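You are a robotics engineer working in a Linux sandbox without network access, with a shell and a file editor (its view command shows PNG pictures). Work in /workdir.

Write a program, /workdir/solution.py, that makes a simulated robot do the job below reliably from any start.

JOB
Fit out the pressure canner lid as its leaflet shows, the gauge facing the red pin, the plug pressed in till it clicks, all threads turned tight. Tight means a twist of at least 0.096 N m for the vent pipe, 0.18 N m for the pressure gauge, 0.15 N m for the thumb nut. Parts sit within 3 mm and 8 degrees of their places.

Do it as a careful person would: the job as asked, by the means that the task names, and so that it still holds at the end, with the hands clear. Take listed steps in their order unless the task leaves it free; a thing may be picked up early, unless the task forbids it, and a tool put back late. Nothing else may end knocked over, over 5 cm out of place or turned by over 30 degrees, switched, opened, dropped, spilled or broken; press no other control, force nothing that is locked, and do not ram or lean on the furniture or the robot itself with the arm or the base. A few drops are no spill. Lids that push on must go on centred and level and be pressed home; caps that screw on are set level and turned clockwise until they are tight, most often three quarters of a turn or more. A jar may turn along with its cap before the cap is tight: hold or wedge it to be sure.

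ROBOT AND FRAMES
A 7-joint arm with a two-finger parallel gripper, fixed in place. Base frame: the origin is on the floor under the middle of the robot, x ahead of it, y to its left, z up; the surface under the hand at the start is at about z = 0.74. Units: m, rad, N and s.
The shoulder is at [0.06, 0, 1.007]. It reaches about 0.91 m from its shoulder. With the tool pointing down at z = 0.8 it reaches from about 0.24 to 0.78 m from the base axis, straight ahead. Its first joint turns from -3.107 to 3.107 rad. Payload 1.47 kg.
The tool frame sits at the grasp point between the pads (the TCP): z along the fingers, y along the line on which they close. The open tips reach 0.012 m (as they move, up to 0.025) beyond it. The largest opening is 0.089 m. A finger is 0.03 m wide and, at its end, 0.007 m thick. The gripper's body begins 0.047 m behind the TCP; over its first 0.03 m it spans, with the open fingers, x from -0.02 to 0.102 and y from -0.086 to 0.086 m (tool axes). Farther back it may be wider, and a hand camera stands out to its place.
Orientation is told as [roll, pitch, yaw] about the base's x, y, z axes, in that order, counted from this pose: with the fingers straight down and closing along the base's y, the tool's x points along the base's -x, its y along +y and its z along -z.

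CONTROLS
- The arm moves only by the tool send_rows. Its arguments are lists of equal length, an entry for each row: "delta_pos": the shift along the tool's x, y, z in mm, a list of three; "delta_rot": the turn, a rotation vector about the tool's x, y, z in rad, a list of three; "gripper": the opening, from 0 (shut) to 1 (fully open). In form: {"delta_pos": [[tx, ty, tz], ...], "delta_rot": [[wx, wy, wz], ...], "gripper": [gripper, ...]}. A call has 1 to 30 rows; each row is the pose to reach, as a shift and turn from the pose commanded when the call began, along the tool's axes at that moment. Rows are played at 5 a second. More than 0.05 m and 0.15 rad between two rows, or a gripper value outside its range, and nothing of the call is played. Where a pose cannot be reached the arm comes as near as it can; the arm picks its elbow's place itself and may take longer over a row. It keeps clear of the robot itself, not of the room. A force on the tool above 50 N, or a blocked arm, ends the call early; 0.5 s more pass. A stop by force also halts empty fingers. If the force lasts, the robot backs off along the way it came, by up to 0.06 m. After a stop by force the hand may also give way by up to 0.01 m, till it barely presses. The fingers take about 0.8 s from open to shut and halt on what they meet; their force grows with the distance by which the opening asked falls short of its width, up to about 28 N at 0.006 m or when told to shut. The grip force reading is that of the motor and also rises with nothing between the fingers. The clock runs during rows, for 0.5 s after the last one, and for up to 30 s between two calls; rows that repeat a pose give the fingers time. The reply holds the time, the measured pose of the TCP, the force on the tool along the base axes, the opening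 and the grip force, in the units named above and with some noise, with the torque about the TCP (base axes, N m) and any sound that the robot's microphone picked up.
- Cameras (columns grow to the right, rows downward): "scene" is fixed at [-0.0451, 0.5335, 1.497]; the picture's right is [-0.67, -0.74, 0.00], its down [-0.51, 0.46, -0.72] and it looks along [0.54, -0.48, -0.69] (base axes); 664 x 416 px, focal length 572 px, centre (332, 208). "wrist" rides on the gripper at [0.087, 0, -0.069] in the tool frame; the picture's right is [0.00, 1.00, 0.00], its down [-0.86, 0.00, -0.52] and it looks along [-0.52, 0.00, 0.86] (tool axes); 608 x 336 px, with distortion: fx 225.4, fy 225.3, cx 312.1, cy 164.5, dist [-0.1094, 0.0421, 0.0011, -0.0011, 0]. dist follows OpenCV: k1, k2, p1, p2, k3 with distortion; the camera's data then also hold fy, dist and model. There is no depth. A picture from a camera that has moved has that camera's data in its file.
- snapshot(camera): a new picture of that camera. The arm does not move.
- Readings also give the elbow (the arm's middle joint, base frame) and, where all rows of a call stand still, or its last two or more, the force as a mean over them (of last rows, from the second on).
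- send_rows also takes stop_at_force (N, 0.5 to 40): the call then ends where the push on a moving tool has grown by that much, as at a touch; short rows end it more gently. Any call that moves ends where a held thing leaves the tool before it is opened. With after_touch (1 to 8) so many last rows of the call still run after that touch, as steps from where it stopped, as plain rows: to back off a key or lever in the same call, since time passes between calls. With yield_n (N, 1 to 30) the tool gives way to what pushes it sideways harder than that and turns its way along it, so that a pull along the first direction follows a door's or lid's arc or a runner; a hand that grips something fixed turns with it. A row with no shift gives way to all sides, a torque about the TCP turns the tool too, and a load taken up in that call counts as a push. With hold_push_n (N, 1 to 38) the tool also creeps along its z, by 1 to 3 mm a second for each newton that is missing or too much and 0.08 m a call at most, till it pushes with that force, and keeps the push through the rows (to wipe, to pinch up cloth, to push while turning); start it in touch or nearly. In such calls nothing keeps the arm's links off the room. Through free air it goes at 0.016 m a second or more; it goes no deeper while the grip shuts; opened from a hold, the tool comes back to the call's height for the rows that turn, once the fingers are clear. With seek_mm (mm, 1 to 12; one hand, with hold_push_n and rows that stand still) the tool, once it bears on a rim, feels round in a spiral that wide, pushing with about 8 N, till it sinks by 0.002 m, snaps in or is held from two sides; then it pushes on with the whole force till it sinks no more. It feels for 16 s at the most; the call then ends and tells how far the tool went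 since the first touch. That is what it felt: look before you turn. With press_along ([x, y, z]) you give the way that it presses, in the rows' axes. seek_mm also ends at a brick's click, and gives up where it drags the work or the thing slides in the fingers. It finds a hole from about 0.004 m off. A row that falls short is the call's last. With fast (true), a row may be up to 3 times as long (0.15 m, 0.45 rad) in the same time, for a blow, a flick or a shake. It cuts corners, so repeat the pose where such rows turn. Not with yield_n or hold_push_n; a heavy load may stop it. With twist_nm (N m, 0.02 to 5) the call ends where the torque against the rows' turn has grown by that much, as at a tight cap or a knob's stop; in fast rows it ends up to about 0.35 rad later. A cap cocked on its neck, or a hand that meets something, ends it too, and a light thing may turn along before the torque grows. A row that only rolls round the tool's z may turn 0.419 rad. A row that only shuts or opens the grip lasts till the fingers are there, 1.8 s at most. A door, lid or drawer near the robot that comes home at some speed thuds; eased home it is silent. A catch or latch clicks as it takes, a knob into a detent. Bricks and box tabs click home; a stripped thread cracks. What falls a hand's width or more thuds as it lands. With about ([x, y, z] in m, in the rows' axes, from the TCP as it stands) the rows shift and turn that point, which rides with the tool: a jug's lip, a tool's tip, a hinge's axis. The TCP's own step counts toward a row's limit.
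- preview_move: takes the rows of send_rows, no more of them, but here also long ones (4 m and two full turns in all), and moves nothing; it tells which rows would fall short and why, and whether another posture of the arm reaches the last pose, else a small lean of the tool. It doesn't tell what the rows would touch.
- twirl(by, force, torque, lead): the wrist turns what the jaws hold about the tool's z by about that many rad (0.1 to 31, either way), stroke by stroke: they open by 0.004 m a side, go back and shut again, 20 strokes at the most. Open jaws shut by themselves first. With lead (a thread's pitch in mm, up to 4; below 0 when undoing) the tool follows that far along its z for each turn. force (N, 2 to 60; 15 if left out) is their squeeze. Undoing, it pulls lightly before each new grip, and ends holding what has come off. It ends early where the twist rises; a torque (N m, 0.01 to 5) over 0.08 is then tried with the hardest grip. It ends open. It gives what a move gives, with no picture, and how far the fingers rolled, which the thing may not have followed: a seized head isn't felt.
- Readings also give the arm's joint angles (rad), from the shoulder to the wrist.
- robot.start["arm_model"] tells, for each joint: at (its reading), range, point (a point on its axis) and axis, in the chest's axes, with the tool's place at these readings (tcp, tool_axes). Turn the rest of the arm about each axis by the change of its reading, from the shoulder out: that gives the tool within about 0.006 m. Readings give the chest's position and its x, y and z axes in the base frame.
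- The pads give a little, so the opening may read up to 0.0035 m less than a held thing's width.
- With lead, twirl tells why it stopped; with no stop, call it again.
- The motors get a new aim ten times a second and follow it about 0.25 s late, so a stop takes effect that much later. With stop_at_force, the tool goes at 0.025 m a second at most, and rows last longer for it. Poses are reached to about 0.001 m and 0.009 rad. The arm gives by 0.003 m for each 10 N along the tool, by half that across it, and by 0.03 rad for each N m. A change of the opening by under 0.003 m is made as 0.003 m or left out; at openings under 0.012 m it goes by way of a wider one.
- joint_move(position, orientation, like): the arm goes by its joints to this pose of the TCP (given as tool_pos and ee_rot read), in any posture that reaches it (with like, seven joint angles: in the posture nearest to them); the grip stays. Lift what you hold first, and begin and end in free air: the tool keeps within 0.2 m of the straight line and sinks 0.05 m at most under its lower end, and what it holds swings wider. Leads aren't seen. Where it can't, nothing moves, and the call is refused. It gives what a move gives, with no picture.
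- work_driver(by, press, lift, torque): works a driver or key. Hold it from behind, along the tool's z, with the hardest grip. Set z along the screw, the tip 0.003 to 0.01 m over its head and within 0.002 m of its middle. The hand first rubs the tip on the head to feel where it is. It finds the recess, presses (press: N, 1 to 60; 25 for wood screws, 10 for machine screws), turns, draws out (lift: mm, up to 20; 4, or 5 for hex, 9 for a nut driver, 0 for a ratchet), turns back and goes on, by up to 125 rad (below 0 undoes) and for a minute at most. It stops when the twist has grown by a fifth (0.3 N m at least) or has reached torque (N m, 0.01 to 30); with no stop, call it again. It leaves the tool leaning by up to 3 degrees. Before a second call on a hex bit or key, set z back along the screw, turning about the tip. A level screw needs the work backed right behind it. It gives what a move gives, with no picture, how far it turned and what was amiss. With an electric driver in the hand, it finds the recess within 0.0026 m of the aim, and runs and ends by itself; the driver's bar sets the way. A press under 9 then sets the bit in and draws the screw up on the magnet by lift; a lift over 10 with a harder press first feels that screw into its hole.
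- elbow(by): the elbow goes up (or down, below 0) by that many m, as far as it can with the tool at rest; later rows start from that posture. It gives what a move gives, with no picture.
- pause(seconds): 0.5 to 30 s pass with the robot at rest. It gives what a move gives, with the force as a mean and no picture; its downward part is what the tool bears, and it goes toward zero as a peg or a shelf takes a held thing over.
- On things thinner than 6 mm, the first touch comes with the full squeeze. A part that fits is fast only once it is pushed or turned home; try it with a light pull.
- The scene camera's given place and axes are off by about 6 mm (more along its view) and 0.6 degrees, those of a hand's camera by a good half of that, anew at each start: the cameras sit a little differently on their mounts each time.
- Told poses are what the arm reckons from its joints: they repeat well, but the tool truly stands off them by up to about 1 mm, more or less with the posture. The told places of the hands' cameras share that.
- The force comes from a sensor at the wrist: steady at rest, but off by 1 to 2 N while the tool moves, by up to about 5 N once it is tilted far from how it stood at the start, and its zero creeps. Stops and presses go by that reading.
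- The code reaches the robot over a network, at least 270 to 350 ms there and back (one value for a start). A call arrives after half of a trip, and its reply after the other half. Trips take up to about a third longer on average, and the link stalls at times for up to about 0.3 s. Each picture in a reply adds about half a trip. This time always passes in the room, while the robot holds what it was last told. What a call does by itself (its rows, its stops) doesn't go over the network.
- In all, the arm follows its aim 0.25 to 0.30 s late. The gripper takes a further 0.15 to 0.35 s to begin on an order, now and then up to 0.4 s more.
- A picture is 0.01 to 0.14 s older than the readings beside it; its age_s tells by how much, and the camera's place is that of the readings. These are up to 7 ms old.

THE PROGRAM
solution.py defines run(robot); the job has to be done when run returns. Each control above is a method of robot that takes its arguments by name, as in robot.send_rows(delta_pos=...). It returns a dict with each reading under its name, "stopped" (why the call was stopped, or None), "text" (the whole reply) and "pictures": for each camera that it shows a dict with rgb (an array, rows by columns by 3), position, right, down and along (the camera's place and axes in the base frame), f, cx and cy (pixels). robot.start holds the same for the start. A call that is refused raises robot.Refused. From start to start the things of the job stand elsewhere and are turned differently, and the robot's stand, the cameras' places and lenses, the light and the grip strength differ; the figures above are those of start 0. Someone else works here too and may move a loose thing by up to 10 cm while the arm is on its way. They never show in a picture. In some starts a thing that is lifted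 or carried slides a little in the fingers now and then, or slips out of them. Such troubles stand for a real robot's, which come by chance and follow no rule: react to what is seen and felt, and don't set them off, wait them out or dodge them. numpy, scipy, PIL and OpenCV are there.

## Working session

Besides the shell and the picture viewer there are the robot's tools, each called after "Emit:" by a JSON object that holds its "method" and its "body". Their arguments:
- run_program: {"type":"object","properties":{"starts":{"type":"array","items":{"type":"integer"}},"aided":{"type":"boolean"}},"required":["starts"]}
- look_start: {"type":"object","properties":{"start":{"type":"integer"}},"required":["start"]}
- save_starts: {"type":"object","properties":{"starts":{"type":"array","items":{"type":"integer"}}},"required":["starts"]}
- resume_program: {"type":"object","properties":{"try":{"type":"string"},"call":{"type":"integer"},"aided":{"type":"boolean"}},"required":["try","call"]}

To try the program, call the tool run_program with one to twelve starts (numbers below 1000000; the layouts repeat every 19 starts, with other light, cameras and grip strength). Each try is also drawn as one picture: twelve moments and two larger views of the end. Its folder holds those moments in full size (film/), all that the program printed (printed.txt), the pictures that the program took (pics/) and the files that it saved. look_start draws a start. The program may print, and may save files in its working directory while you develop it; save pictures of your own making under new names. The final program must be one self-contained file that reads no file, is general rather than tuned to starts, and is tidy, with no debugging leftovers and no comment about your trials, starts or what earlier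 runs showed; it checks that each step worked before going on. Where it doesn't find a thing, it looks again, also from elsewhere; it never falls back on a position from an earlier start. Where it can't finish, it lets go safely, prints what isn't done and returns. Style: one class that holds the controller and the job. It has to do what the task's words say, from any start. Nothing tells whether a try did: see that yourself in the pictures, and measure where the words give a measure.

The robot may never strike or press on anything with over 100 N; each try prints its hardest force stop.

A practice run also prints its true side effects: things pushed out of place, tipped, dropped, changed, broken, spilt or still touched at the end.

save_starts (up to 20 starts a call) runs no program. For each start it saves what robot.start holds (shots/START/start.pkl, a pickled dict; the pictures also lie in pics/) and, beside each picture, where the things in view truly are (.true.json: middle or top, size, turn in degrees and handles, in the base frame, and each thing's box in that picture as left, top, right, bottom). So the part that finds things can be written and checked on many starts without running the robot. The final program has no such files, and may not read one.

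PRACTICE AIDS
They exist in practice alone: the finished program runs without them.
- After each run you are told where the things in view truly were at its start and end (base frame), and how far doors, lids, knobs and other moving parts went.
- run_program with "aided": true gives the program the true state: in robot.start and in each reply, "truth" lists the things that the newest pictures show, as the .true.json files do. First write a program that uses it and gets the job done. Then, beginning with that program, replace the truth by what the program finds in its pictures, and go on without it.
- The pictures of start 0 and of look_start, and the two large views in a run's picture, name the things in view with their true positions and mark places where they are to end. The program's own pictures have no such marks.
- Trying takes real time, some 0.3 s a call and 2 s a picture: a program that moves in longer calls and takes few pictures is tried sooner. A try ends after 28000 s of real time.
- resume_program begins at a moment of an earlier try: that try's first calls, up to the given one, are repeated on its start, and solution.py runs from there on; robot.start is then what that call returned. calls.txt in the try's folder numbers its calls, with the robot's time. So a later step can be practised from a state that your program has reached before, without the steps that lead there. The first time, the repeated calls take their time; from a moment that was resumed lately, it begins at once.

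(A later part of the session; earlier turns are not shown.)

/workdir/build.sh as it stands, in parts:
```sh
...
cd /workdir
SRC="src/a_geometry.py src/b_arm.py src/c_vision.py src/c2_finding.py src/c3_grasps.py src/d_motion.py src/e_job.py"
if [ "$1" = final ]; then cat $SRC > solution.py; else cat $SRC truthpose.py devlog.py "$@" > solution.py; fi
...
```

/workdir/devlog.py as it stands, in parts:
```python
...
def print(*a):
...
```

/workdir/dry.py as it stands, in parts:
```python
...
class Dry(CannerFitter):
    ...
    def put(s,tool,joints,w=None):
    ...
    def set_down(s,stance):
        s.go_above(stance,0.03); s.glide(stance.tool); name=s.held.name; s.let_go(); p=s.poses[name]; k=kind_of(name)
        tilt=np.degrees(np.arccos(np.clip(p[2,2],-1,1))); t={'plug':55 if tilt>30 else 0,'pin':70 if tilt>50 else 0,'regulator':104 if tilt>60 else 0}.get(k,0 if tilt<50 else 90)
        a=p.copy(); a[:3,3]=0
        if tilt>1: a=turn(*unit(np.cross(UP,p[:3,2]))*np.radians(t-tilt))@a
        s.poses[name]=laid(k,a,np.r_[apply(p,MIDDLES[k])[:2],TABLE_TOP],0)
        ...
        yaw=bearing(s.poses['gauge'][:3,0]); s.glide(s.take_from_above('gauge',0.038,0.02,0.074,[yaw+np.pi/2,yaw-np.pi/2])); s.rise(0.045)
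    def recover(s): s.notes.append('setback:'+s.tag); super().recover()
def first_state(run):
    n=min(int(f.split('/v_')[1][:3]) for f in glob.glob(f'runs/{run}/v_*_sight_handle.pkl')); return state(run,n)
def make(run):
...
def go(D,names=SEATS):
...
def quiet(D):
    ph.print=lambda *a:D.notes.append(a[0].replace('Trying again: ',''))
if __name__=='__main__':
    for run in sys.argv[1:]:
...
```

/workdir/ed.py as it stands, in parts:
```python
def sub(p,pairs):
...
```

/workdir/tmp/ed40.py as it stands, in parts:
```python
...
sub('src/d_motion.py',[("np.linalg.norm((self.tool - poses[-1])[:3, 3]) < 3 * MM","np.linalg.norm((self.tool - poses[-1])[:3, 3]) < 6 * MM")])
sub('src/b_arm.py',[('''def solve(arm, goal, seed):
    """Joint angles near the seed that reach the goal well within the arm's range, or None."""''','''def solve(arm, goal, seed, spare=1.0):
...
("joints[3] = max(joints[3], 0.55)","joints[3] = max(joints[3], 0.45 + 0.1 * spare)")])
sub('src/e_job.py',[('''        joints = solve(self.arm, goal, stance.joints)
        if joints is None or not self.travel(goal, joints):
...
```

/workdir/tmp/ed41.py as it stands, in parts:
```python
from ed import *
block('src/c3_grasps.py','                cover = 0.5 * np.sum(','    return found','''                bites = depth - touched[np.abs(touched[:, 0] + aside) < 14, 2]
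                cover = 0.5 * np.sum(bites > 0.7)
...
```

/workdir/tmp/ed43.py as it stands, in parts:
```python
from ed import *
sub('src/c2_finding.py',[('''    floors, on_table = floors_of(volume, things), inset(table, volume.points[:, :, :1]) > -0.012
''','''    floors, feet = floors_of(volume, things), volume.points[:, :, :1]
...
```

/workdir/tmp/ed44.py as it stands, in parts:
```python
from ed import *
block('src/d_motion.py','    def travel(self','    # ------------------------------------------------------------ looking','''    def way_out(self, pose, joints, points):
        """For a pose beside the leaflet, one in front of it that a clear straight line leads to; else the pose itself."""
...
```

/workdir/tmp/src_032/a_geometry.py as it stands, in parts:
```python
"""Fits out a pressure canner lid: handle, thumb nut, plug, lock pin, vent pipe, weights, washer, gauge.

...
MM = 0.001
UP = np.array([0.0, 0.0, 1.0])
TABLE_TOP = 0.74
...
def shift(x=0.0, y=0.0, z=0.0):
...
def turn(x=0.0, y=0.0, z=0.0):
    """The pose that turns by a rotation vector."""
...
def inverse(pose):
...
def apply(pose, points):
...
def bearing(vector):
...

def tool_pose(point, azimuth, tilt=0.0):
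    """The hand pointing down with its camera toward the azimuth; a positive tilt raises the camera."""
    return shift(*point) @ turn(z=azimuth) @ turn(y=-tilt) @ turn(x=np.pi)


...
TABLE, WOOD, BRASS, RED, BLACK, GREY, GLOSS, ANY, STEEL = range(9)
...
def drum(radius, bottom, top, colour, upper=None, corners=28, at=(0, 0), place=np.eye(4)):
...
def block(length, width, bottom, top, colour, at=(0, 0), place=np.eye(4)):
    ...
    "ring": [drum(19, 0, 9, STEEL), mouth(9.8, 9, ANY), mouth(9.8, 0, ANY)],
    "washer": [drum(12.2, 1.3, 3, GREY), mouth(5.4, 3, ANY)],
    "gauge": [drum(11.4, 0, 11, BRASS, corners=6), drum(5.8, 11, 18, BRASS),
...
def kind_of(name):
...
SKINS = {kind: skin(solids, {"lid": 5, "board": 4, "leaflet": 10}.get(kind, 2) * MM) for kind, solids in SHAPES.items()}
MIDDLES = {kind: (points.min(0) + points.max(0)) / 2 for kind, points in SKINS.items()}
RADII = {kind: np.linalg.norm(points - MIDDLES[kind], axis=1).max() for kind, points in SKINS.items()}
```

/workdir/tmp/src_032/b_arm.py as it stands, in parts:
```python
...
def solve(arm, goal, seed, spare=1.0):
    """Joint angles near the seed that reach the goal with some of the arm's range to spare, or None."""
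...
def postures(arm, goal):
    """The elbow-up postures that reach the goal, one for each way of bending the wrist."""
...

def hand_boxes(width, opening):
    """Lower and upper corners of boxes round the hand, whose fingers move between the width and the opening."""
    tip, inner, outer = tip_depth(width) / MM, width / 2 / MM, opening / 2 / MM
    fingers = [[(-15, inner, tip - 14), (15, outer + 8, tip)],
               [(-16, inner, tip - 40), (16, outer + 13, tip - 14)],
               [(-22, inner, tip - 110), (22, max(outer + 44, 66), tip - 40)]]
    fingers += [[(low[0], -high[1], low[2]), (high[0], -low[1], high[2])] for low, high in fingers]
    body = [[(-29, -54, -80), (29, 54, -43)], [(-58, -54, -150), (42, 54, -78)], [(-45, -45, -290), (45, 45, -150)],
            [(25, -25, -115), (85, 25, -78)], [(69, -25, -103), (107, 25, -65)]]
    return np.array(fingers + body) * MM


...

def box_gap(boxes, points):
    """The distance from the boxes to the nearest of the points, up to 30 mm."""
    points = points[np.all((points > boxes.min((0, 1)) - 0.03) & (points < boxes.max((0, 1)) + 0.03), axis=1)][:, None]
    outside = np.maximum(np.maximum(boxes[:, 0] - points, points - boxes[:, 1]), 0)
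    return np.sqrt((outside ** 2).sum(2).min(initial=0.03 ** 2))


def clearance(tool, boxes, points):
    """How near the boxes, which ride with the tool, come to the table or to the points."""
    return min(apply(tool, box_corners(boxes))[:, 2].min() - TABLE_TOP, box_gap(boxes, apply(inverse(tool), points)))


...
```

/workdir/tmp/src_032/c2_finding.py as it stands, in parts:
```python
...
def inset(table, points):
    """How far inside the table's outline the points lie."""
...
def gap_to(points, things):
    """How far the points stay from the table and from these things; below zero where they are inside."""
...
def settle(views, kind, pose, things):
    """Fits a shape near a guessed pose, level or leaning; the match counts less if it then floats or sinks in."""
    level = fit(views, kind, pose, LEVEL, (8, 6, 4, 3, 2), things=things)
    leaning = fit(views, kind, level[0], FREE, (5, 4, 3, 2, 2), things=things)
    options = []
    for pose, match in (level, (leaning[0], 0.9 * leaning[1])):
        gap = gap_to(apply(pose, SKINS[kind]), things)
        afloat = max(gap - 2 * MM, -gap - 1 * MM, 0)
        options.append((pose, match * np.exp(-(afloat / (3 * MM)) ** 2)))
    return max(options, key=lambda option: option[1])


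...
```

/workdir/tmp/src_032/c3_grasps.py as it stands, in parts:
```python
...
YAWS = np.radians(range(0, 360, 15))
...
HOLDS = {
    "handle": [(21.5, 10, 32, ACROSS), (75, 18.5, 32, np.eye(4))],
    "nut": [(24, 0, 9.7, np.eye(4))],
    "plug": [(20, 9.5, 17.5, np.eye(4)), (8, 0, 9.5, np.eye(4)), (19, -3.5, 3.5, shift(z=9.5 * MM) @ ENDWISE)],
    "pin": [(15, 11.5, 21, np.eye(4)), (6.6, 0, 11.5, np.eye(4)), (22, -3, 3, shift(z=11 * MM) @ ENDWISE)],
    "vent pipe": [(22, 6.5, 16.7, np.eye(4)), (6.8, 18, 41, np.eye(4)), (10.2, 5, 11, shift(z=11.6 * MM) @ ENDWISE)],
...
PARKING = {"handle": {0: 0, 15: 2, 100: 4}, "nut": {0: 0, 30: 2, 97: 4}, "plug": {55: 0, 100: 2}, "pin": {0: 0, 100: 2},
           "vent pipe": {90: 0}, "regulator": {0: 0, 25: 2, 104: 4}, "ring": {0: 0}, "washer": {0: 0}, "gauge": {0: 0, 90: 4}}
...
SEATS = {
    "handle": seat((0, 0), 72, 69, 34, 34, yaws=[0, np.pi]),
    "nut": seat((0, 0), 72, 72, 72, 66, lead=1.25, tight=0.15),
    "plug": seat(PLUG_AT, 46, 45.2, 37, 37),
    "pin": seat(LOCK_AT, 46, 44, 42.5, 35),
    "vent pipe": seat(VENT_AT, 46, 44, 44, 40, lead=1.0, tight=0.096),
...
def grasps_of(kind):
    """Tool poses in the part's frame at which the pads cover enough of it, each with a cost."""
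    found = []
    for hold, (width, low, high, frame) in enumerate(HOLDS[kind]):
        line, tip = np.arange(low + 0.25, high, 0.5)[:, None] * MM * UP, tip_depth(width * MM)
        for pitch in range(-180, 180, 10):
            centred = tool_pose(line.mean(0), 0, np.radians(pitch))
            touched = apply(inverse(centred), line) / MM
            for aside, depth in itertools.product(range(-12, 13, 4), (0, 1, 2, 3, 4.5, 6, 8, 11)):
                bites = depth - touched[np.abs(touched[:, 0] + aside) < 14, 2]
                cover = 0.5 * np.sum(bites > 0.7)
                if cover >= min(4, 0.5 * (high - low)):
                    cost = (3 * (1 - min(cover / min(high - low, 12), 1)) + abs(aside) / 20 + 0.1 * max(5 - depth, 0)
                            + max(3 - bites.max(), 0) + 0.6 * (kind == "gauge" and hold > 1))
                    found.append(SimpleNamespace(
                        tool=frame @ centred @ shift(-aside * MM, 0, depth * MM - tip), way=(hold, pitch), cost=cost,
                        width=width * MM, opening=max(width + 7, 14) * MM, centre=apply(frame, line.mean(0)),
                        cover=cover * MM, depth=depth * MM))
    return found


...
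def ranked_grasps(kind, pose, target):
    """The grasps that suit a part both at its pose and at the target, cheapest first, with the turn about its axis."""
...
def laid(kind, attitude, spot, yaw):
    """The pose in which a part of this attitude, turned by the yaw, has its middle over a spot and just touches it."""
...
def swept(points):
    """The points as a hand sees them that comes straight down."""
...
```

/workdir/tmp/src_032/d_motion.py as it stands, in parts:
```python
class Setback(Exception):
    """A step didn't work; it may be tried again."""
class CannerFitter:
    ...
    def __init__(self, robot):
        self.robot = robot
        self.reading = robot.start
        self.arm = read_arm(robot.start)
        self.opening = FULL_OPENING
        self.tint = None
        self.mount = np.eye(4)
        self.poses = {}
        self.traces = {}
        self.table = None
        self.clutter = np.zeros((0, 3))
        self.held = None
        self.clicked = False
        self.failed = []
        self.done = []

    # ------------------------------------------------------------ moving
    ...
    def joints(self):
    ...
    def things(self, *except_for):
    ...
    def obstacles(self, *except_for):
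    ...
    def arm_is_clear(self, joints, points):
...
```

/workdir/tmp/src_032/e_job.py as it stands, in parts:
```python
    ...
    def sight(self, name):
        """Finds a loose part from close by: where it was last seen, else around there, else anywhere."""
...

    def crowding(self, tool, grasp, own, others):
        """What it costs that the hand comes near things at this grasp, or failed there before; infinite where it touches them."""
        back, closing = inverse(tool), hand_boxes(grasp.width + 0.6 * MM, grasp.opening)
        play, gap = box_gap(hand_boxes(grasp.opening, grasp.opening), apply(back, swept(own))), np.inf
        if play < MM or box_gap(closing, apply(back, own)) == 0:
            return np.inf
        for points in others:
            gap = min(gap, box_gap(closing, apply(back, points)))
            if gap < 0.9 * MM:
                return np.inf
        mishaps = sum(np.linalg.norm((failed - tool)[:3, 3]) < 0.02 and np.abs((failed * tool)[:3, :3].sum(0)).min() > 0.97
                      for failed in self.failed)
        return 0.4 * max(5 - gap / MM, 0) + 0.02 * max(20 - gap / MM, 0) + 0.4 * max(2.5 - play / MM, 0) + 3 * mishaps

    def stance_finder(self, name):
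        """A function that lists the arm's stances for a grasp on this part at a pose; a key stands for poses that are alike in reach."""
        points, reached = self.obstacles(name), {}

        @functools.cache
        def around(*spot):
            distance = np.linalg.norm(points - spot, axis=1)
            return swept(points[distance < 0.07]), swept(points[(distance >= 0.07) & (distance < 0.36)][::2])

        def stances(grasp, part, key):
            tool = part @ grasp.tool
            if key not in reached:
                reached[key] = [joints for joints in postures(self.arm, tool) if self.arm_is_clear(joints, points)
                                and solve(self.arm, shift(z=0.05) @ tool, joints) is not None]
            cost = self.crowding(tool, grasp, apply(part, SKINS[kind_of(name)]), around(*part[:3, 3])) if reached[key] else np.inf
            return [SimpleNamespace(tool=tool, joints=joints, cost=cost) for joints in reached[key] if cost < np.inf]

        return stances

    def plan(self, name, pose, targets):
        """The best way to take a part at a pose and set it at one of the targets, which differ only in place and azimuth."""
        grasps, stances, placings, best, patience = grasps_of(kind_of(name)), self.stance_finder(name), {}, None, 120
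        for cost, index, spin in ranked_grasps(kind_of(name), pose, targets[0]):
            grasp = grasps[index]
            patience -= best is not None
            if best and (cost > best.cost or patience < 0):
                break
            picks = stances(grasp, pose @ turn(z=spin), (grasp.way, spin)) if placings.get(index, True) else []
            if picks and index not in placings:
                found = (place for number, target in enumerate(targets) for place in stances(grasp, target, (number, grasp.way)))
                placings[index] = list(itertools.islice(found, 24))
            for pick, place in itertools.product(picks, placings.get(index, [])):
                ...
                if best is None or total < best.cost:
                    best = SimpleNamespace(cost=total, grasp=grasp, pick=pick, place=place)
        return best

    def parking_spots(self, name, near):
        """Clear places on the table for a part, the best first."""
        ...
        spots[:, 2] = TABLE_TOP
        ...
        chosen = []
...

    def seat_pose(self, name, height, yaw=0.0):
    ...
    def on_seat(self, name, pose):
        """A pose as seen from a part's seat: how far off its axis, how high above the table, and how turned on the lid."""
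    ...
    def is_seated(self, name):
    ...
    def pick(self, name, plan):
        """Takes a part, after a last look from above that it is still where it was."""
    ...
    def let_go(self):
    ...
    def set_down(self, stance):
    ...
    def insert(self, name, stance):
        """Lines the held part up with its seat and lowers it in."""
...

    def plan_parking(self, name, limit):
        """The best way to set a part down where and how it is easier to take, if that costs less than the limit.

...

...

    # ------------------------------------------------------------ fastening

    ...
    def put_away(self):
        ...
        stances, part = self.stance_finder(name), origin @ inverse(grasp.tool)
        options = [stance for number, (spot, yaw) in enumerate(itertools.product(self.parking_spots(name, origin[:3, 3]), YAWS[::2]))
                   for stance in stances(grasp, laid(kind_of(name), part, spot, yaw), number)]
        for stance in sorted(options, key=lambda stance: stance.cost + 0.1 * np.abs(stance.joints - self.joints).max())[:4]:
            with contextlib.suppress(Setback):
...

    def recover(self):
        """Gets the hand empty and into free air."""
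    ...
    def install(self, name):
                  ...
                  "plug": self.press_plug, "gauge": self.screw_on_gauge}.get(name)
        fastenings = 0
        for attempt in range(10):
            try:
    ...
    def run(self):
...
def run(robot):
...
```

```bash
cd /workdir && cat > tmp/ed45.py <<'EOF'
from ed import *
block('src/e_job.py','    def plan_parking(self','    # ------------------------------------------------------------ fastening','''    def plan_parking(self, name, pose, limit=np.inf, barred=(), tilts=None):
        """The best way to take a part at a pose and set it down on the table, if that costs less than the limit.

        A lying part is laid across the arm's reach, since the hand can lean both ways there.
        """
        kind, spots, best = kind_of(name), self.parking_spots(name, pose[:3, 3]), None
        for tilt, side, drop in itertools.product(tilts or PARKING[kind], (1, -1), (0, 3.5)):
            penalty = PARKING[kind][tilt] + 0.4 * drop
            if penalty >= limit or tilt == 0 and (side < 0 or drop):
                continue
            attitude = turn(y=np.radians(side * tilt))
            yaws = np.radians([90, -90, 70, -70, 110, -110]) if tilt > 50 else YAWS[::2]
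            targets = [laid(kind, attitude, spot + drop * MM * UP, bearing(spot) + yaw) for spot in spots for yaw in yaws]
            targets = [target for target in targets if not any(alike(target, other, 0.025, 0.75, [2]) for other in barred)]
            plan = targets and self.plan(name, pose, targets)
            if plan and plan.cost + penalty < limit:
                best, limit = plan, plan.cost + penalty
        return best

    def plan_onward(self, name, pose):
        """The best way to take a part to its seat; but a lying gauge is first stood up, so that its face can be seen."""
        if name == "gauge" and pose[2, 2] < 0.9:
            return self.plan_parking(name, pose, tilts=[0])
        seat = SEATS[name]
        return self.plan(name, pose, [self.seat_pose(name, seat.lowest, yaw) for yaw in seat.yaws or YAWS])

    def plan_move(self, name):
        """The next move of a part: onward, or to a place on the table that it goes on from far more easily."""
        direct, detours = self.plan_onward(name, self.poses[name]), []
        while len(detours) < 5:
            barred = self.parked + [detour.end for detour in detours]
            detour = self.plan_parking(name, self.poses[name], direct.cost - 4.5 if direct else np.inf, barred)
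            if not detour:
                break
            onward = self.plan_onward(name, detour.end)
            if onward and (not direct or onward.cost < direct.cost - 1.5):
                return detour
            detours.append(detour)
        if not direct and not detours:
            self.parked = []
            raise Setback(f"there is no way to take the {name}")
        return direct or detours[0]

    def bring(self, name):
        """Takes a part to its seat, by way of the table where it has to be taken anew."""
        seat = SEATS[name]
        for _ in range(6):
            if not self.is_seated(name):
                self.sight(name)
            plan = self.plan_move(name)
            self.pick(name, plan)
            if self.on_seat(name, plan.end).off > MM:
                self.set_down(plan.place)
                self.parked = [*self.parked[-2:], plan.end]
                continue
            self.insert(name, plan.place)
            place = self.on_seat(name, self.tool @ self.held.pose)
            self.let_go()
            self.poses[name] = self.seat_pose(name, seat.lowest if seat.lead else max(place.height, seat.home), place.yaw)
            return
        raise Setback(f"the {name} doesn't come to lie well")

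''')
sub('src/e_job.py',[("best = SimpleNamespace(cost=total, grasp=grasp, pick=pick, place=place)","best = SimpleNamespace(cost=total, grasp=grasp, pick=pick, place=place, end=place.tool @ inverse(grasp.tool))"),
('''        mishaps = sum(np.linalg.norm((failed - tool)[:3, 3]) < 0.02 and np.abs((failed * tool)[:3, :3].sum(0)).min() > 0.97
                      for failed in self.failed)
''','''        mishaps = sum(alike(failed, tool, 0.02, 0.97) for failed in self.failed)
'''),
('''        fastenings = 0
        for attempt in range(10):''','''        fastenings, self.parked = 0, []
        for attempt in range(10):''')])
sub('src/d_motion.py',[("        self.failed = []\n","        self.failed = []\n        self.parked = []\n")])
sub('src/a_geometry.py',[('''def tool_pose(''','''def alike(first, second, distance, cosine, axes=(0, 1, 2)):
    """Whether two poses are this near each other, and these axes of theirs this nearly parallel."""
    return np.linalg.norm((first - second)[:3, 3]) < distance and (first * second)[:3, axes].sum(0).min() > cosine


def tool_pose(''')])
EOF
PYTHONPATH=. python3 tmp/ed45.py
grep -n "alike" src/*.py | head; OMP_NUM_THREADS=1 PYTHONPATH=$PYTHONPATH:. timeout 570 python3 dry.py 032_start137 032_start133 030_start120 030_start122 031_start130
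```

```text
src/a_geometry.py:64:def alike(first, second, distance, cosine, axes=(0, 1, 2)):
src/e_job.py:115:        mishaps = sum(alike(failed, tool, 0.02, 0.97) for failed in self.failed)
src/e_job.py:119:        """A function that lists the arm's stances for a grasp on this part at a pose; a key stands for poses that are alike in reach."""
src/e_job.py:307:            targets = [target for target in targets if not any(alike(target, other, 0.025, 0.75, [2]) for other in barred)]
032_start137 True 86s missing [] [] handl0.3 nut1.8 plug2.6 pin1.0 vent 3.1 regul0.4 first2.4 secon2.5 washe2.4 gauge1.0 gauge3.0 gauge0.3
032_start133 True 65s missing [] [] handl0.1 nut1.4 plug5.0 plug4.1 pin0.3 vent 3.4 regul0.3 first3.0 secon2.5 washe2.4 gauge2.9 gauge0.2
030_start120 True 44s missing [] [] handl0.3 nut1.8 plug2.5 pin0.6 vent 3.4 vent 3.0 regul0.3 first2.5 secon2.5 washe2.4 gauge1.6 gauge3.3 gauge0.1
030_start122 True 67s missing [] [] handl0.2 nut1.7 plug1.1 plug4.2 pin0.4 vent 2.2 vent 3.1 regul0.4 first2.6 secon2.4 washe2.4 gauge3.1 gauge0.1
031_start130 True 57s missing [] [] handl0.3 nut1.8 plug4.3 plug3.7 pin2.2 vent 2.8 regul0.4 first2.5 secon2.4 washe2.4 gauge3.8 gauge0.2
```

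```bash
cd /workdir && cat > dry2.py <<'EOF'
"""Random places and attitudes for one part, earlier parts seated."""
from dry import *
RUNS=[d.split('/')[1] for d in sorted(glob.glob('runs/03[012]_start*'))]
REST={'handle':[(0,0),(180,0),(90,0),(35,90)],'nut':[(0,0),(180,0),(90,0)],'plug':[(180,0),(55,0),(90,0)],'pin':[(180,0),(70,0),(90,0)],'vent pipe':[(90,0),(107,0),(63,0)],
 'regulator':[(0,0),(104,0)],'ring':[(0,0)],'washer':[(0,0)],'gauge':[(90,0),(90,180),(0,0)]}
def case(seed,where):
    r=np.random.default_rng(seed); run=RUNS[r.integers(len(RUNS))]; D=make(run); quiet(D); names=list(SEATS); i=r.integers(len(names)); name=names[i]; k=kind_of(name)
    for n in names[:i]: D.poses[n]=D.seat_pose(n,SEATS[n].home)
    if name not in D.poses: return
    lid=D.poses['lid']; old=D.poses[name]
    for _ in range(3000):
        if where=='moved':
            a=old.copy(); a[:3,3]=0
            if apply(old,SKINS[k])[:,2].min()>TABLE_TOP+0.004 and k=='washer': a=np.eye(4)
            ang=r.uniform(0,7); spot=apply(old,MIDDLES[k])+r.uniform(0.03,0.1)*np.array([np.cos(ang),np.sin(ang),0]); spot[2]=TABLE_TOP
            t=np.degrees(np.arccos(np.clip(a[2,2],-1,1))); t,ro=min(REST[k],key=lambda x:abs(x[0]-t))
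        else:
            t,ro=REST[k][r.integers(len(REST[k]))]
            spot=apply(lid,[r.uniform(-0.21,0.17),r.uniform(-0.27,0.3),0]) if where=='table' else apply(lid,[r.uniform(-0.09,0.09),r.uniform(-0.09,0.09),0])
            spot[2]=TABLE_TOP+(0.034 if where=='lid' else 0)
        p=laid(k,turn(y=np.radians(t))@turn(z=np.radians(ro)),spot,r.uniform(0,7)); pts=apply(p,SKINS[k])
        if where=='lid' and np.linalg.norm((spot-lid[:3,3])[:2])>0.085: continue
        if gap_to(pts+0.0015*UP,D.things(name))>0.0005 and inset(D.table,spot)>0.012 and apply(inverse(D.poses['leaflet']),spot)[0]<(0 if abs(apply(inverse(lid),spot)[1])<0.21 else 0.1) and (not len(D.clutter) or np.linalg.norm(D.clutter[:,:2]-spot[:2],axis=1).min()>RADII[k]): break
    else: return
    D.poses[name]=D.true[name]=p; D.picks=[]
    t=tool_pose(apply(lid,[-0.05,0,0.2]),bearing(lid[:3,3])); D.put(t,postures(D.arm,t)[0])
    return D,name,f'{seed} {run[-3:]} {where} {name} at {np.round(apply(inverse(lid),spot)[:2]/MM)} tilt {np.degrees(np.arccos(p[2,2])):.0f}'
if __name__=='__main__':
    for seed in range(int(sys.argv[2]),int(sys.argv[3])):
        c=case(seed,sys.argv[1])
        if not c: continue
        D,name,text=c; t0=time.time(); ok=go(D,[name])
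        print('ok  ' if ok else 'FAIL',text,'%.0fs'%(time.time()-t0),list(dict.fromkeys(D.notes))[:4],[c for n,c in D.picks],flush=True)
EOF
export OMP_NUM_THREADS=1 PYTHONPATH=$PYTHONPATH:.
(timeout 1500 python3 dry2.py moved 0 120 > tmp/d_moved.txt 2>&1; timeout 1500 python3 dry2.py table 200 320 > tmp/d_table.txt 2>&1) &
timeout 2400 python3 dry2.py lid 400 480 > tmp/d_lid.txt 2>&1; wait
```

```text
Still running in the background as job /tmp/bash_jobs.1000/424015f0b3f3 (pid 9199).
```

```bash
cd /workdir && for f in moved table lid; do echo "== $f $(grep -c ^ok tmp/d_$f.txt) ok $(grep -c ^FAIL tmp/d_$f.txt) fail"; grep -v "^ok.* \[\] " tmp/d_$f.txt | cut -c1-190 | head -40; done
```

```text
== moved 102 ok 18 fail
FAIL 5 131 moved washer at [  4. 145.] tilt 0 5s ['there is no way to take the washer.', 'setback:sight washer', "the washer couldn't be fitted"] []
FAIL 8 132 moved pin at [ 203. -232.] tilt 70 34s ['there is no way to take the pin.', 'setback:sight pin', "the pin couldn't be fitted"] []
FAIL 9 127 moved washer at [-57. 274.] tilt 0 8s ['there is no way to take the washer.', 'setback:sight washer', "the washer couldn't be fitted"] []
FAIL 13 136 moved washer at [-36. 168.] tilt 0 5s ['there is no way to take the washer.', 'setback:sight washer', "the washer couldn't be fitted"] []
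FAIL 14 121 moved washer at [-92. 263.] tilt 0 6s ['there is no way to take the washer.', 'setback:sight washer', "the washer couldn't be fitted"] []
FAIL 17 133 moved washer at [-68. 232.] tilt 0 4s ['there is no way to take the washer.', 'setback:sight washer', "the washer couldn't be fitted"] []
FAIL 20 135 moved plug at [  92. -170.] tilt 55 62s ['there is no way to take the plug.', 'setback:sight plug', "the plug couldn't be fitted"] []
FAIL 28 131 moved washer at [ 34. 177.] tilt 0 4s ['there is no way to take the washer.', 'setback:sight washer', "the washer couldn't be fitted"] []
FAIL 49 119 moved pin at [ 128. -255.] tilt 70 34s ['there is no way to take the pin.', 'setback:sight pin', "the pin couldn't be fitted"] []
FAIL 54 124 moved plug at [ -58. -236.] tilt 55 69s ['there is no way to take the plug.', 'setback:sight plug', "the plug couldn't be fitted"] []
FAIL 55 137 moved washer at [-60. 195.] tilt 0 4s ['there is no way to take the washer.', 'setback:sight washer', "the washer couldn't be fitted"] []
FAIL 72 137 moved washer at [-59. 205.] tilt 0 4s ['there is no way to take the washer.', 'setback:sight washer', "the washer couldn't be fitted"] []
FAIL 74 122 moved washer at [-206.  194.] tilt 0 4s ['there is no way to take the washer.', 'setback:sight washer', "the washer couldn't be fitted"] []
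FAIL 76 129 moved washer at [-55. 242.] tilt 0 5s ['there is no way to take the washer.', 'setback:sight washer', "the washer couldn't be fitted"] []
FAIL 100 133 moved washer at [-123.  126.] tilt 0 6s ['there is no way to take the washer.', 'setback:sight washer', "the washer couldn't be fitted"] []
FAIL 104 132 moved washer at [-66. 209.] tilt 0 6s ['there is no way to take the washer.', 'setback:sight washer', "the washer couldn't be fitted"] []
FAIL 108 119 moved washer at [-84. 137.] tilt 0 6s ['there is no way to take the washer.', 'setback:sight washer', "the washer couldn't be fitted"] []
FAIL 117 121 moved washer at [-10. 208.] tilt 0 5s ['there is no way to take the washer.', 'setback:sight washer', "the washer couldn't be fitted"] []
== table 6 ok 1 fail
FAIL 206 129 table washer at [-62. 298.] tilt 0 10s ['there is no way to take the washer.', 'setback:sight washer', "the washer couldn't be fitted"] []
== lid 3 ok 0 fail
```

```bash
cd /workdir && cat tmp/d_lid.txt | cut -c1-200; cat tmp/d_table.txt | cut -c1-200; ps aux | grep dry2 | head; free -m
```

```text
ok   400 134 lid nut at [28. 31.] tilt 0 18s [] [np.float64(3.2)]
ok   401 127 lid first ring at [-14. -39.] tilt 0 24s [] [np.float64(3.8)]
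ok   402 132 lid plug at [-46. -33.] tilt 180 152s [] [np.float64(4.4), np.float64(3.9)]
ok   200 119 table first ring at [  42. -253.] tilt 0 3s [] [np.float64(2.9)]
ok   201 124 table gauge at [154.  19.] tilt 0 7s [] [np.float64(1.4)]
ok   202 122 table pin at [100. 122.] tilt 70 4s [] [np.float64(2.2)]
ok   203 125 table second ring at [-90. 221.] tilt 0 3s [] [np.float64(2.4)]
ok   204 133 table regulator at [-133. -236.] tilt 104 6s [] [np.float64(2.4)]
ok   205 129 table gauge at [158. 242.] tilt 90 34s [] [np.float64(1.2), np.float64(3.1), np.float64(0.1)]
FAIL 206 129 table washer at [-62. 298.] tilt 0 10s ['there is no way to take the washer.', 'setback:sight washer', "the washer couldn't be fitted"] []
agent     9203  0.0  0.0   7696  3232 ?        S    09:23   0:00 timeout 2400 python3 dry2.py lid 400 480
agent     9385  0.0  0.0   7696  3260 ?        S    09:41   0:00 timeout 1500 python3 dry2.py table 200 320
agent     9459  0.0  0.0   4320  2648 ?        S    09:43   0:00 grep dry2
               total        used        free      shared  buff/cache   available
Mem:            3984         561        3337          13         330        3423
Swap:              0           0           0
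```

```bash
cd /workdir && kill -- -$(cat /tmp/bash_jobs.1000/424015f0b3f3/pid); sleep 1; cat > tmp/p12.py <<'EOF'
from dry2 import *
import cProfile,pstats
for s in (403,): 
    D,name,text=case(s,'lid'); print(text)
for k in HOLDS: print(k,len(grasps_of(k)))
D,name,text=case(402,'lid'); print(text)
pr=cProfile.Profile(); pr.enable(); p=D.plan_move(name); pr.disable(); print(say(p))
pstats.Stats(pr).sort_stats('cumtime').print_stats(14)
EOF
OMP_NUM_THREADS=1 PYTHONPATH=$PYTHONPATH:. timeout 500 python3 tmp/p12.py | cut -c1-150 | grep -v '^$'
```

```text
403 131 lid nut at [-6. 50.] tilt 0
handle 3892
nut 1866
plug 5362
pin 5544
vent pipe 5604
regulator 5640
ring 1814
washer 1764
gauge 23448
402 132 lid plug at [-46. -33.] tilt 180
cost 4.40 way (1, -110) at [-12.  -0.  -2.] pick 70 c0.79 place -10 c0.51 q [-0.3 -0.1  0.   2.9 -0.5  0.4 -1.5]
         20347013 function calls in 243.126 seconds
   Ordered by: cumulative time
   List reduced from 175 to 14 due to restriction <14>
   ncalls  tottime  percall  cumtime  percall filename:lineno(function)
        1    0.000    0.000  243.126  243.126 <string>:1326(plan_move)
       46    1.029    0.022  242.960    5.282 <string>:1143(plan)
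    90070    1.347    0.000  233.397    0.003 <string>:1133(stances)
        5    0.011    0.002  228.780   45.756 <string>:1300(plan_parking)
    51619    0.725    0.000  201.599    0.004 <string>:1111(crowding)
    99371  113.536    0.001  190.618    0.002 <string>:277(box_gap)
   578150   78.682    0.000   78.682    0.000 {method 'reduce' of 'numpy.ufunc' objects}
    99940    0.186    0.000   66.900    0.001 {method 'sum' of 'numpy.ndarray' objects}
    12417    2.069    0.000   22.784    0.002 <string>:227(solve)
      458    0.020    0.000   18.502    0.040 <string>:1153(<genexpr>)
     5419    0.161    0.000   18.474    0.003 <string>:245(postures)
        6    0.000    0.000   14.347    2.391 <string>:1319(plan_onward)
    64164    4.890    0.000   13.053    0.000 <string>:215(chain)
```

```bash
cd /workdir && cat > tmp/ed46.py <<'EOF'
from ed import *
block('src/b_arm.py','def box_gap(','def clearance(','''def box_gap(boxes, points):
    """The distance from the boxes to the nearest of the points, up to 20 mm."""
    boxes, points, limit = boxes.astype(np.float32), points.T.astype(np.float32, order="C"), 0.02
    for axis in (1, 0, 2):
        points = points[:, (points[axis] > boxes[:, 0, axis].min() - limit) & (points[axis] < boxes[:, 1, axis].max() + limit)]
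    squares = sum(np.maximum(np.maximum(boxes[:, :1, axis] - points[axis], points[axis] - boxes[:, 1:, axis]), 0) ** 2
                  for axis in range(3))
    return float(np.sqrt(squares.min(initial=limit ** 2)))


''')
block('src/e_job.py','    def crowding(','    def parking_spots(','''    def crowding(self, tool, grasp, own, others):
        """What it costs that the hand comes near things at this grasp, or failed there before; infinite where it touches them."""
        back, closing, gap = inverse(tool), hand_boxes(grasp.width + 0.6 * MM, grasp.opening), np.inf
        for points in others:
            gap = min(gap, box_gap(closing, apply(back, points)))
            if gap < 0.9 * MM:
                return np.inf
        play = box_gap(hand_boxes(grasp.opening, grasp.opening), apply(back, swept(own)))
        if play < MM or box_gap(closing, apply(back, own)) == 0:
            return np.inf
        mishaps = sum(alike(failed, tool, 0.02, 0.97) for failed in self.failed)
        return 0.4 * max(5 - gap / MM, 0) + 0.02 * max(20 - gap / MM, 0) + 0.4 * max(2.5 - play / MM, 0) + 3 * mishaps

    def stance_finder(self, name):
        """A function that lists the arm's stances for a grasp on this part at a pose, as things stand now."""
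        points, reached, known = self.obstacles(name), {}, {}

        @functools.cache
        def around(*spot):
            distance = np.linalg.norm(points - spot, axis=1)
            return [swept(points[(distance >= near) & (distance < far)][::step])
                    for near, far, step in ((0, 0.04, 1), (0.04, 0.07, 1), (0.07, 0.36, 2))]

        def stances(grasp, part):
            tool, way, case = part @ grasp.tool, (grasp.way, part.tobytes()), (id(grasp), part.tobytes())
            if way not in reached:
                reached[way] = [joints for joints in postures(self.arm, tool) if self.arm_is_clear(joints, points)
                                and solve(self.arm, shift(z=0.05) @ tool, joints) is not None]
            if reached[way] and case not in known:
                known[case] = self.crowding(tool, grasp, apply(part, SKINS[kind_of(name)]), around(*part[:3, 3]))
            return [SimpleNamespace(tool=tool, joints=joints, cost=known[case]) for joints in reached[way] if known[case] < np.inf]

        return stances

    def plan(self, name, pose, targets):
        """The best way to take a part at a pose and set it at one of the targets, which differ only in place and azimuth."""
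        grasps, placings, best, patience = grasps_of(kind_of(name)), {}, None, 120
        for cost, index, spin in ranked_grasps(kind_of(name), pose, targets[0]):
            grasp = grasps[index]
            patience -= best is not None
            if best and (cost > best.cost or patience < 0):
                break
            picks = self.stances(grasp, pose @ turn(z=spin)) if placings.get(index, True) else []
            if picks and index not in placings:
                placings[index] = list(itertools.islice((place for target in targets for place in self.stances(grasp, target)), 24))
            for pick, place in itertools.product(picks, placings.get(index, [])):
                total = cost + pick.cost + place.cost + 0.1 * np.abs(pick.joints - place.joints).max() + 0.03 * abs(pick.joints[6])
                if best is None or total < best.cost:
                    best = SimpleNamespace(cost=total, grasp=grasp, pick=pick, place=place, end=place.tool @ inverse(grasp.tool))
        return best

''')
sub('src/e_job.py',[('''        direct, detours = self.plan_onward(name, self.poses[name]), []
''','''        self.stances = self.stance_finder(name)
        direct, detours = self.plan_onward(name, self.poses[name]), []
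'''),
('''        options = [stance for number, (spot, yaw) in enumerate(itertools.product(self.parking_spots(name, origin[:3, 3]), YAWS[::2]))
                   for stance in stances(grasp, laid(kind_of(name), part, spot, yaw), number)]
''','''        options = [stance for spot, yaw in itertools.product(self.parking_spots(name, origin[:3, 3]), YAWS[::2])
                   for stance in stances(grasp, laid(kind_of(name), part, spot, yaw))]
''')])
sub('src/d_motion.py',[("        self.parked = []\n","        self.parked = []\n        self.stances = None\n")])
sub('src/a_geometry.py',[('"washer": [drum(12.2, 1.3, 3, GREY), mouth','"washer": [drum(7, 0, 1.3, GREY), drum(12.2, 1.3, 3, GREY), mouth')])
sub('src/c3_grasps.py',[("if cover >= min(4, 0.5 * (high - low)):","if cover >= min(4, 0.5 * (high - low - 1)):")])
sub('src/c2_finding.py',[('''        afloat = max(gap - 2 * MM, -gap - 1 * MM, 0)
''','''        afloat, raised = max(gap - 2 * MM, -gap - 1 * MM, 0), shift(z=-gap) @ pose
        if gap < 0 and gap_to(apply(raised, SKINS[kind]), things) > -0.2 * MM:
            pose = raised
''')])
sub('src/b_arm.py',[("def hand_boxes(","@functools.cache\ndef hand_boxes(")])
sub('dry2.py',[("'plug':[(180,0),","'plug':[(0,0),(180,0),"),("'pin':[(180,0),","'pin':[(0,0),(180,0),"),("[c for n,c in D.picks]","[float(c) for n,c in D.picks]")])
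sub('dry.py',[("def recover(s): s.notes.append('setback:'+s.tag); super().recover()","def recover(s):\n        if s.notes[-1].startswith('there is no way'): raise Setback('stuck')\n        s.notes.append('setback:'+s.tag); super().recover()")])
EOF
PYTHONPATH=. python3 tmp/ed46.py; OMP_NUM_THREADS=1 PYTHONPATH=$PYTHONPATH:. timeout 500 python3 tmp/p12.py | cut -c1-150 | grep -v '^$' | tail -19
```

```text
cost 2.68 way (0, 0) at [ 0.  0. -3.] pick 0 c0.29 place 0 c1.56 q [0.2 0.  0.  2.5 0.  0.6 1.2]
         911209 function calls in 3.296 seconds
   Ordered by: cumulative time
   List reduced from 171 to 14 due to restriction <14>
   ncalls  tottime  percall  cumtime  percall filename:lineno(function)
        1    0.000    0.000    3.296    3.296 <string>:1334(plan_move)
        1    0.000    0.000    3.275    3.275 <string>:1327(plan_onward)
        1    0.028    0.028    3.275    3.275 <string>:1152(plan)
     4640    0.053    0.000    2.920    0.001 <string>:1141(stances)
     4008    0.011    0.000    1.222    0.000 <string>:1118(crowding)
      658    0.089    0.000    1.180    0.002 <string>:227(solve)
     4483    0.512    0.000    1.026    0.000 <string>:278(box_gap)
       90    0.001    0.000    0.876    0.010 <string>:1162(<genexpr>)
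      360    0.007    0.000    0.778    0.002 <string>:245(postures)
     2864    0.254    0.000    0.712    0.000 <string>:215(chain)
     4582    0.031    0.000    0.420    0.000 {built-in method builtins.sum}
    17932    0.390    0.000    0.390    0.000 <string>:283(<genexpr>)
    23080    0.058    0.000    0.383    0.000 <string>:30(turn)
      298    0.118    0.000    0.361    0.001 <string>:907(arm_is_clear)
```

```bash
cd /workdir && export OMP_NUM_THREADS=1 PYTHONPATH=$PYTHONPATH:.
(timeout 1700 python3 dry2.py table 200 400 > tmp/d_table.txt 2>&1) &
timeout 1000 python3 dry2.py lid 400 480 > tmp/d_lid.txt 2>&1; timeout 700 python3 dry2.py moved 0 120 > tmp/d_moved.txt 2>&1; wait
```

```text
Still running in the background as job /tmp/bash_jobs.1000/b889066f3a49 (pid 9521).
```

```bash
cd /workdir && for f in moved table lid; do echo "== $f $(grep -c ^ok tmp/d_$f.txt) ok $(grep -c ^FAIL tmp/d_$f.txt) fail"; grep -v "^ok.* \[\] " tmp/d_$f.txt | sed "s/there is no way to take the/NOWAY/; s/'stuck'//" | cut -c1-170 | head -40; done; echo; grep "^ok.* \[\] " tmp/d_{table,lid}.txt | awk -F'\\[\\] ' '{n=split($2,a,","); m=0; gsub(/[\[\]]/,"",$2); n=split($2,a,","); for(i=1;i<=n;i++) if(a[i]+0>m) m=a[i]+0; if(n>2||m>7.5) print}' | cut -c7-150
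```

```text
== moved 120 ok 0 fail
== table 183 ok 6 fail
FAIL 242 133 table handle at [  54. -259.] tilt 180 1s ['NOWAY handle.', ] []
FAIL 244 137 table handle at [-199.  -25.] tilt 180 2s ['NOWAY handle.', ] []
FAIL 256 127 table second ring at [166. 297.] tilt 0 6s ['NOWAY second ring.', ] []
ok   281 128 table vent pipe FAIL 256 127 table second ring at [166. 297.] tilt 0 115s ['NOWAY second ring.', 'setback:sight second ring', "the second ring couldn't be fi
FAIL 262 133 table washer at [ 14. 236.] tilt 0 9s ['NOWAY washer.', 'setback:sight washer', "the washer couldn't be fitted"] []
FAIL 276 131 table washer at [-187.  -97.] tilt 0 10s ['NOWAY washer.', 'setback:sight washer', "the washer couldn't be fitted"] []
. 246.] tilt 90 15s [] [0.7, 2.7, 0.1]
FAIL 324 128 table plug at [ 108. -251.] tilt 55 4s ['NOWAY plug.', ] []
== lid 74 ok 6 fail
FAIL 403 131 lid nut at [-6. 50.] tilt 0 13s ['NOWAY nut.', ] []
FAIL 412 135 lid second ring at [  0. -61.] tilt 0 12s ['NOWAY second ring.', ] []
FAIL 459 126 lid washer at [-20. -33.] tilt 0 13s ['NOWAY washer.', ] []
FAIL 462 131 lid washer at [-36.  33.] tilt 0 10s ['NOWAY washer.', ] []
FAIL 469 119 lid regulator at [-39.  26.] tilt 104 14s ['NOWAY regulator.', ] []
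FAIL 474 123 lid second ring at [-39.  10.] tilt 0 11s ['NOWAY second ring.', ] []

table.txt:ok   205 129 table gauge at [158. 242.] tilt 90 22s  1.2, 3.1, 0.1
table.txt:ok   214 119 table handle at [-192.  245.] tilt 180 18s  4.6, 1.8, 0.3
table.txt:ok   215 135 table gauge at [-180.  -11.] tilt 90 16s  0.7, 2.6, 0.1
table.txt:ok   216 137 table gauge at [-171.  -68.] tilt 90 15s  1.0, 5.8, 0.2
table.txt:ok   230 130 table handle at [-180.  -57.] tilt 180 11s  5.3, 3.9, 0.2
table.txt:ok   328 124 table gauge at [-203.  182.] tilt 90 17s  0.7, 2.9, 0.1
lid.txt:ok   406 134 lid handle at [ 24. -80.] tilt 180 21s  6.0, 1.5, 0.2
lid.txt:ok   413 124 lid handle at [ 53. -65.] tilt 180 27s  4.9, 0.7, 2.6
lid.txt:ok   460 122 lid handle at [ 21. -46.] tilt 180 13s  5.5, 1.9, 0.3
```

```bash
cd /workdir && pgrep -af dry2; for f in runs/03[012]*/log.txt; do grep -B4 -A4 "slipped out" $f | grep -v "plan \|print" | sed "s/^/${f:14:3} /" | cut -c1-135; done | grep -v "^... --" | awk '/picked/{buf=$0; next} /slipped/{print buf; print prev; f=2; next} f>0&&/search|probe|inspect/{print; f--} {prev=$0}'
```

```text
121 [497 t=1261 p93] picked washer width 23.6 match 0.62
121    [503] t=1270 send_rows z 84.8 w 0.0 F -0.1 -0.4 0.1 M [0.05, -0.01, 0.01] | stopped in row 8: the held thing left the tool; the 
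121 [511 t=1284 p95] probe washer ABSENT
121 [511 t=1284 p95] inspect washer ABSENT
121 [497 t=1261 p93] picked washer width 23.6 match 0.62
124 [277 t=782 p50]    lowered: part at -36.7 -67.1 44.0 F -2.2 -0.5 0.5 
124 [294 t=809 p54] inspect vent pipe ABSENT
124 [303 t=826 p57] search vent pipe 0.16 3 match 0.30 at -49.4 -50.6 50.6 tilt 128 err 1.6 -0.1 0.3 3deg
124 [468 t=1286 p84] picked first ring width 36.8 match 0.66
124    [469] t=1288 send_rows z 198.0 w 30.0 F -0.9 -1.6 -0.6 M [0.24, -0.14, 0.03] |  | thud 
124 [481 t=1312 p87] search first ring 0.16 3 match 0.70 at 157.5 246.3 4.6 tilt 0 err 0.5 0.4 -0.1 0deg
124 [492 t=1336 p90] search first ring 0.06 3 match 0.64 at 157.5 246.5 4.6 tilt 0 err 0.4 0.6 -0.1 0deg
125 [194 t=560 p41] picked plug width 18.9 match 0.67
124 [492 t=1336 p90] search first ring 0.06 3 match 0.64 at 157.5 246.5 4.6 tilt 0 err 0.4 0.6 -0.1 0deg
125 [209 t=584 p44] search plug 0.16 3 match 0.67 at -43.2 219.2 9.8 tilt 180 err 0.4 -0.6 0.4 0deg
125 [218 t=599 p47] search plug 0.06 3 match 0.69 at -43.1 219.2 10.6 tilt 180 err 0.5 -0.5 1.2 0deg
125 [194 t=560 p41] picked plug width 18.9 match 0.67
129 [242 t=632 p46]    engages False 3 F 0.1 0.2 -0.8
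129 [256 t=655 p48] inspect vent pipe 2 3.3 best 0.33 at -37.9 -65.7 64.2 tilt 0 err -0.7 0.7 -0.9 0deg
129 [323 t=891 p61] search first ring 0.06 3 match 0.60 at 33.6 175.5 5.1 tilt 0 err -1.2 0.9 0.2 0deg
125 [194 t=560 p41] picked plug width 18.9 match 0.67
129    [331] t=911 send_rows z 57.3 w 0.0 F -0.3 0.6 -0.4 M [-0.04, -0.04, 0.01] | stopped in row 4: the held thing left the tool; the 
129 [343 t=930 p65] search first ring 0.16 3 match 0.66 at 35.1 175.7 5.1 tilt 0 err -0.7 1.2 0.2 0deg
129 [352 t=945 p68] search first ring 0.06 3 match 0.61 at 35.1 175.8 5.1 tilt 0 err -0.8 1.3 0.2 0deg
129 [360 t=962 p69] picked first ring width 36.8 match 0.66
130    [527] t=1348 send_rows z 56.6 w 27.2 F -0.3 0.5 -0.7 M [-0.08, -0.04, 0.01] | stopped in row 4: the held thing left the tool; th
130 [539 t=1367 p81] search second ring 0.16 3 match 0.62 at -176.5 187.5 5.1 tilt 0 err 0.9 -0.7 0.3 0deg
130 [548 t=1383 p84] search second ring 0.06 3 match 0.56 at -176.2 187.2 4.9 tilt 0 err 1.3 -0.7 0.1 0deg
134 [153 t=455 p31] picked plug width 19.0 match 0.76
134    [155] t=458 joint_move z 94.0 w 0.0 F -2.4 2.7 -0.3 M [-0.3, -0.27, 0.03] | the held thing left the tool; the commanded pose is 
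134 [167 t=480 p34] search plug 0.16 3 match 0.43 at -60.4 -48.5 44.3 tilt 180 err 1.1 -0.6 0.3 0deg
134 [176 t=496 p37] search plug 0.06 3 match 0.45 at -60.1 -48.6 44.4 tilt 180 err 1.3 -0.5 0.4 0deg
134 [287 t=779 p54] picked pin width 15.0 match 0.60
134    [293] t=789 send_rows z 86.8 w 0.0 F -0.2 0.2 0.7 M [-0.04, -0.06, 0.01] | stopped in row 8: the held thing left the tool; the c
134 [308 t=811 p59] inspect pin ABSENT
134 [317 t=825 p62] search pin 0.16 3 match 0.43 at -58.6 52.2 41.2 tilt 90 err 0.5 -0.9 -0.6 0deg
137 [350 t=948 p66] picked first ring width 36.8 match 0.72
137    [351] t=950 joint_move z 111.7 w 0.0 F 7.8 -9.1 4.7 M [0.81, 0.68, 0.02] | the held thing left the tool; the commanded pose is n
137 [363 t=972 p69] search first ring 0.16 3 match 0.55 at 104.9 153.1 4.0 tilt 0 err -0.1 0.8 -0.4 0deg
137 [373 t=988 p72] search first ring 0.06 3 match 0.53 at 105.0 153.0 4.6 tilt 0 err -0.0 0.7 0.1 0deg
137 [382 t=1008 p73] picked first ring width 37.2 match 0.71
137    [663] t=1664 send_rows z 57.6 w 40.4 F 0.2 -0.4 -0.2 M [0.08, 0.0, 0.01] | stopped in row 4: the held thing left the tool; the c
137 [675 t=1683 p123] search gauge 0.16 3 match 0.37 at -150.7 -142.0 9.2 tilt 91 err -0.6 0.6 -0.8 1deg
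137 [684 t=1702 p126] search gauge 0.06 3 match 0.39 at -150.8 -142.1 9.9 tilt 90 err -0.8 0.5 -0.1 0deg
```

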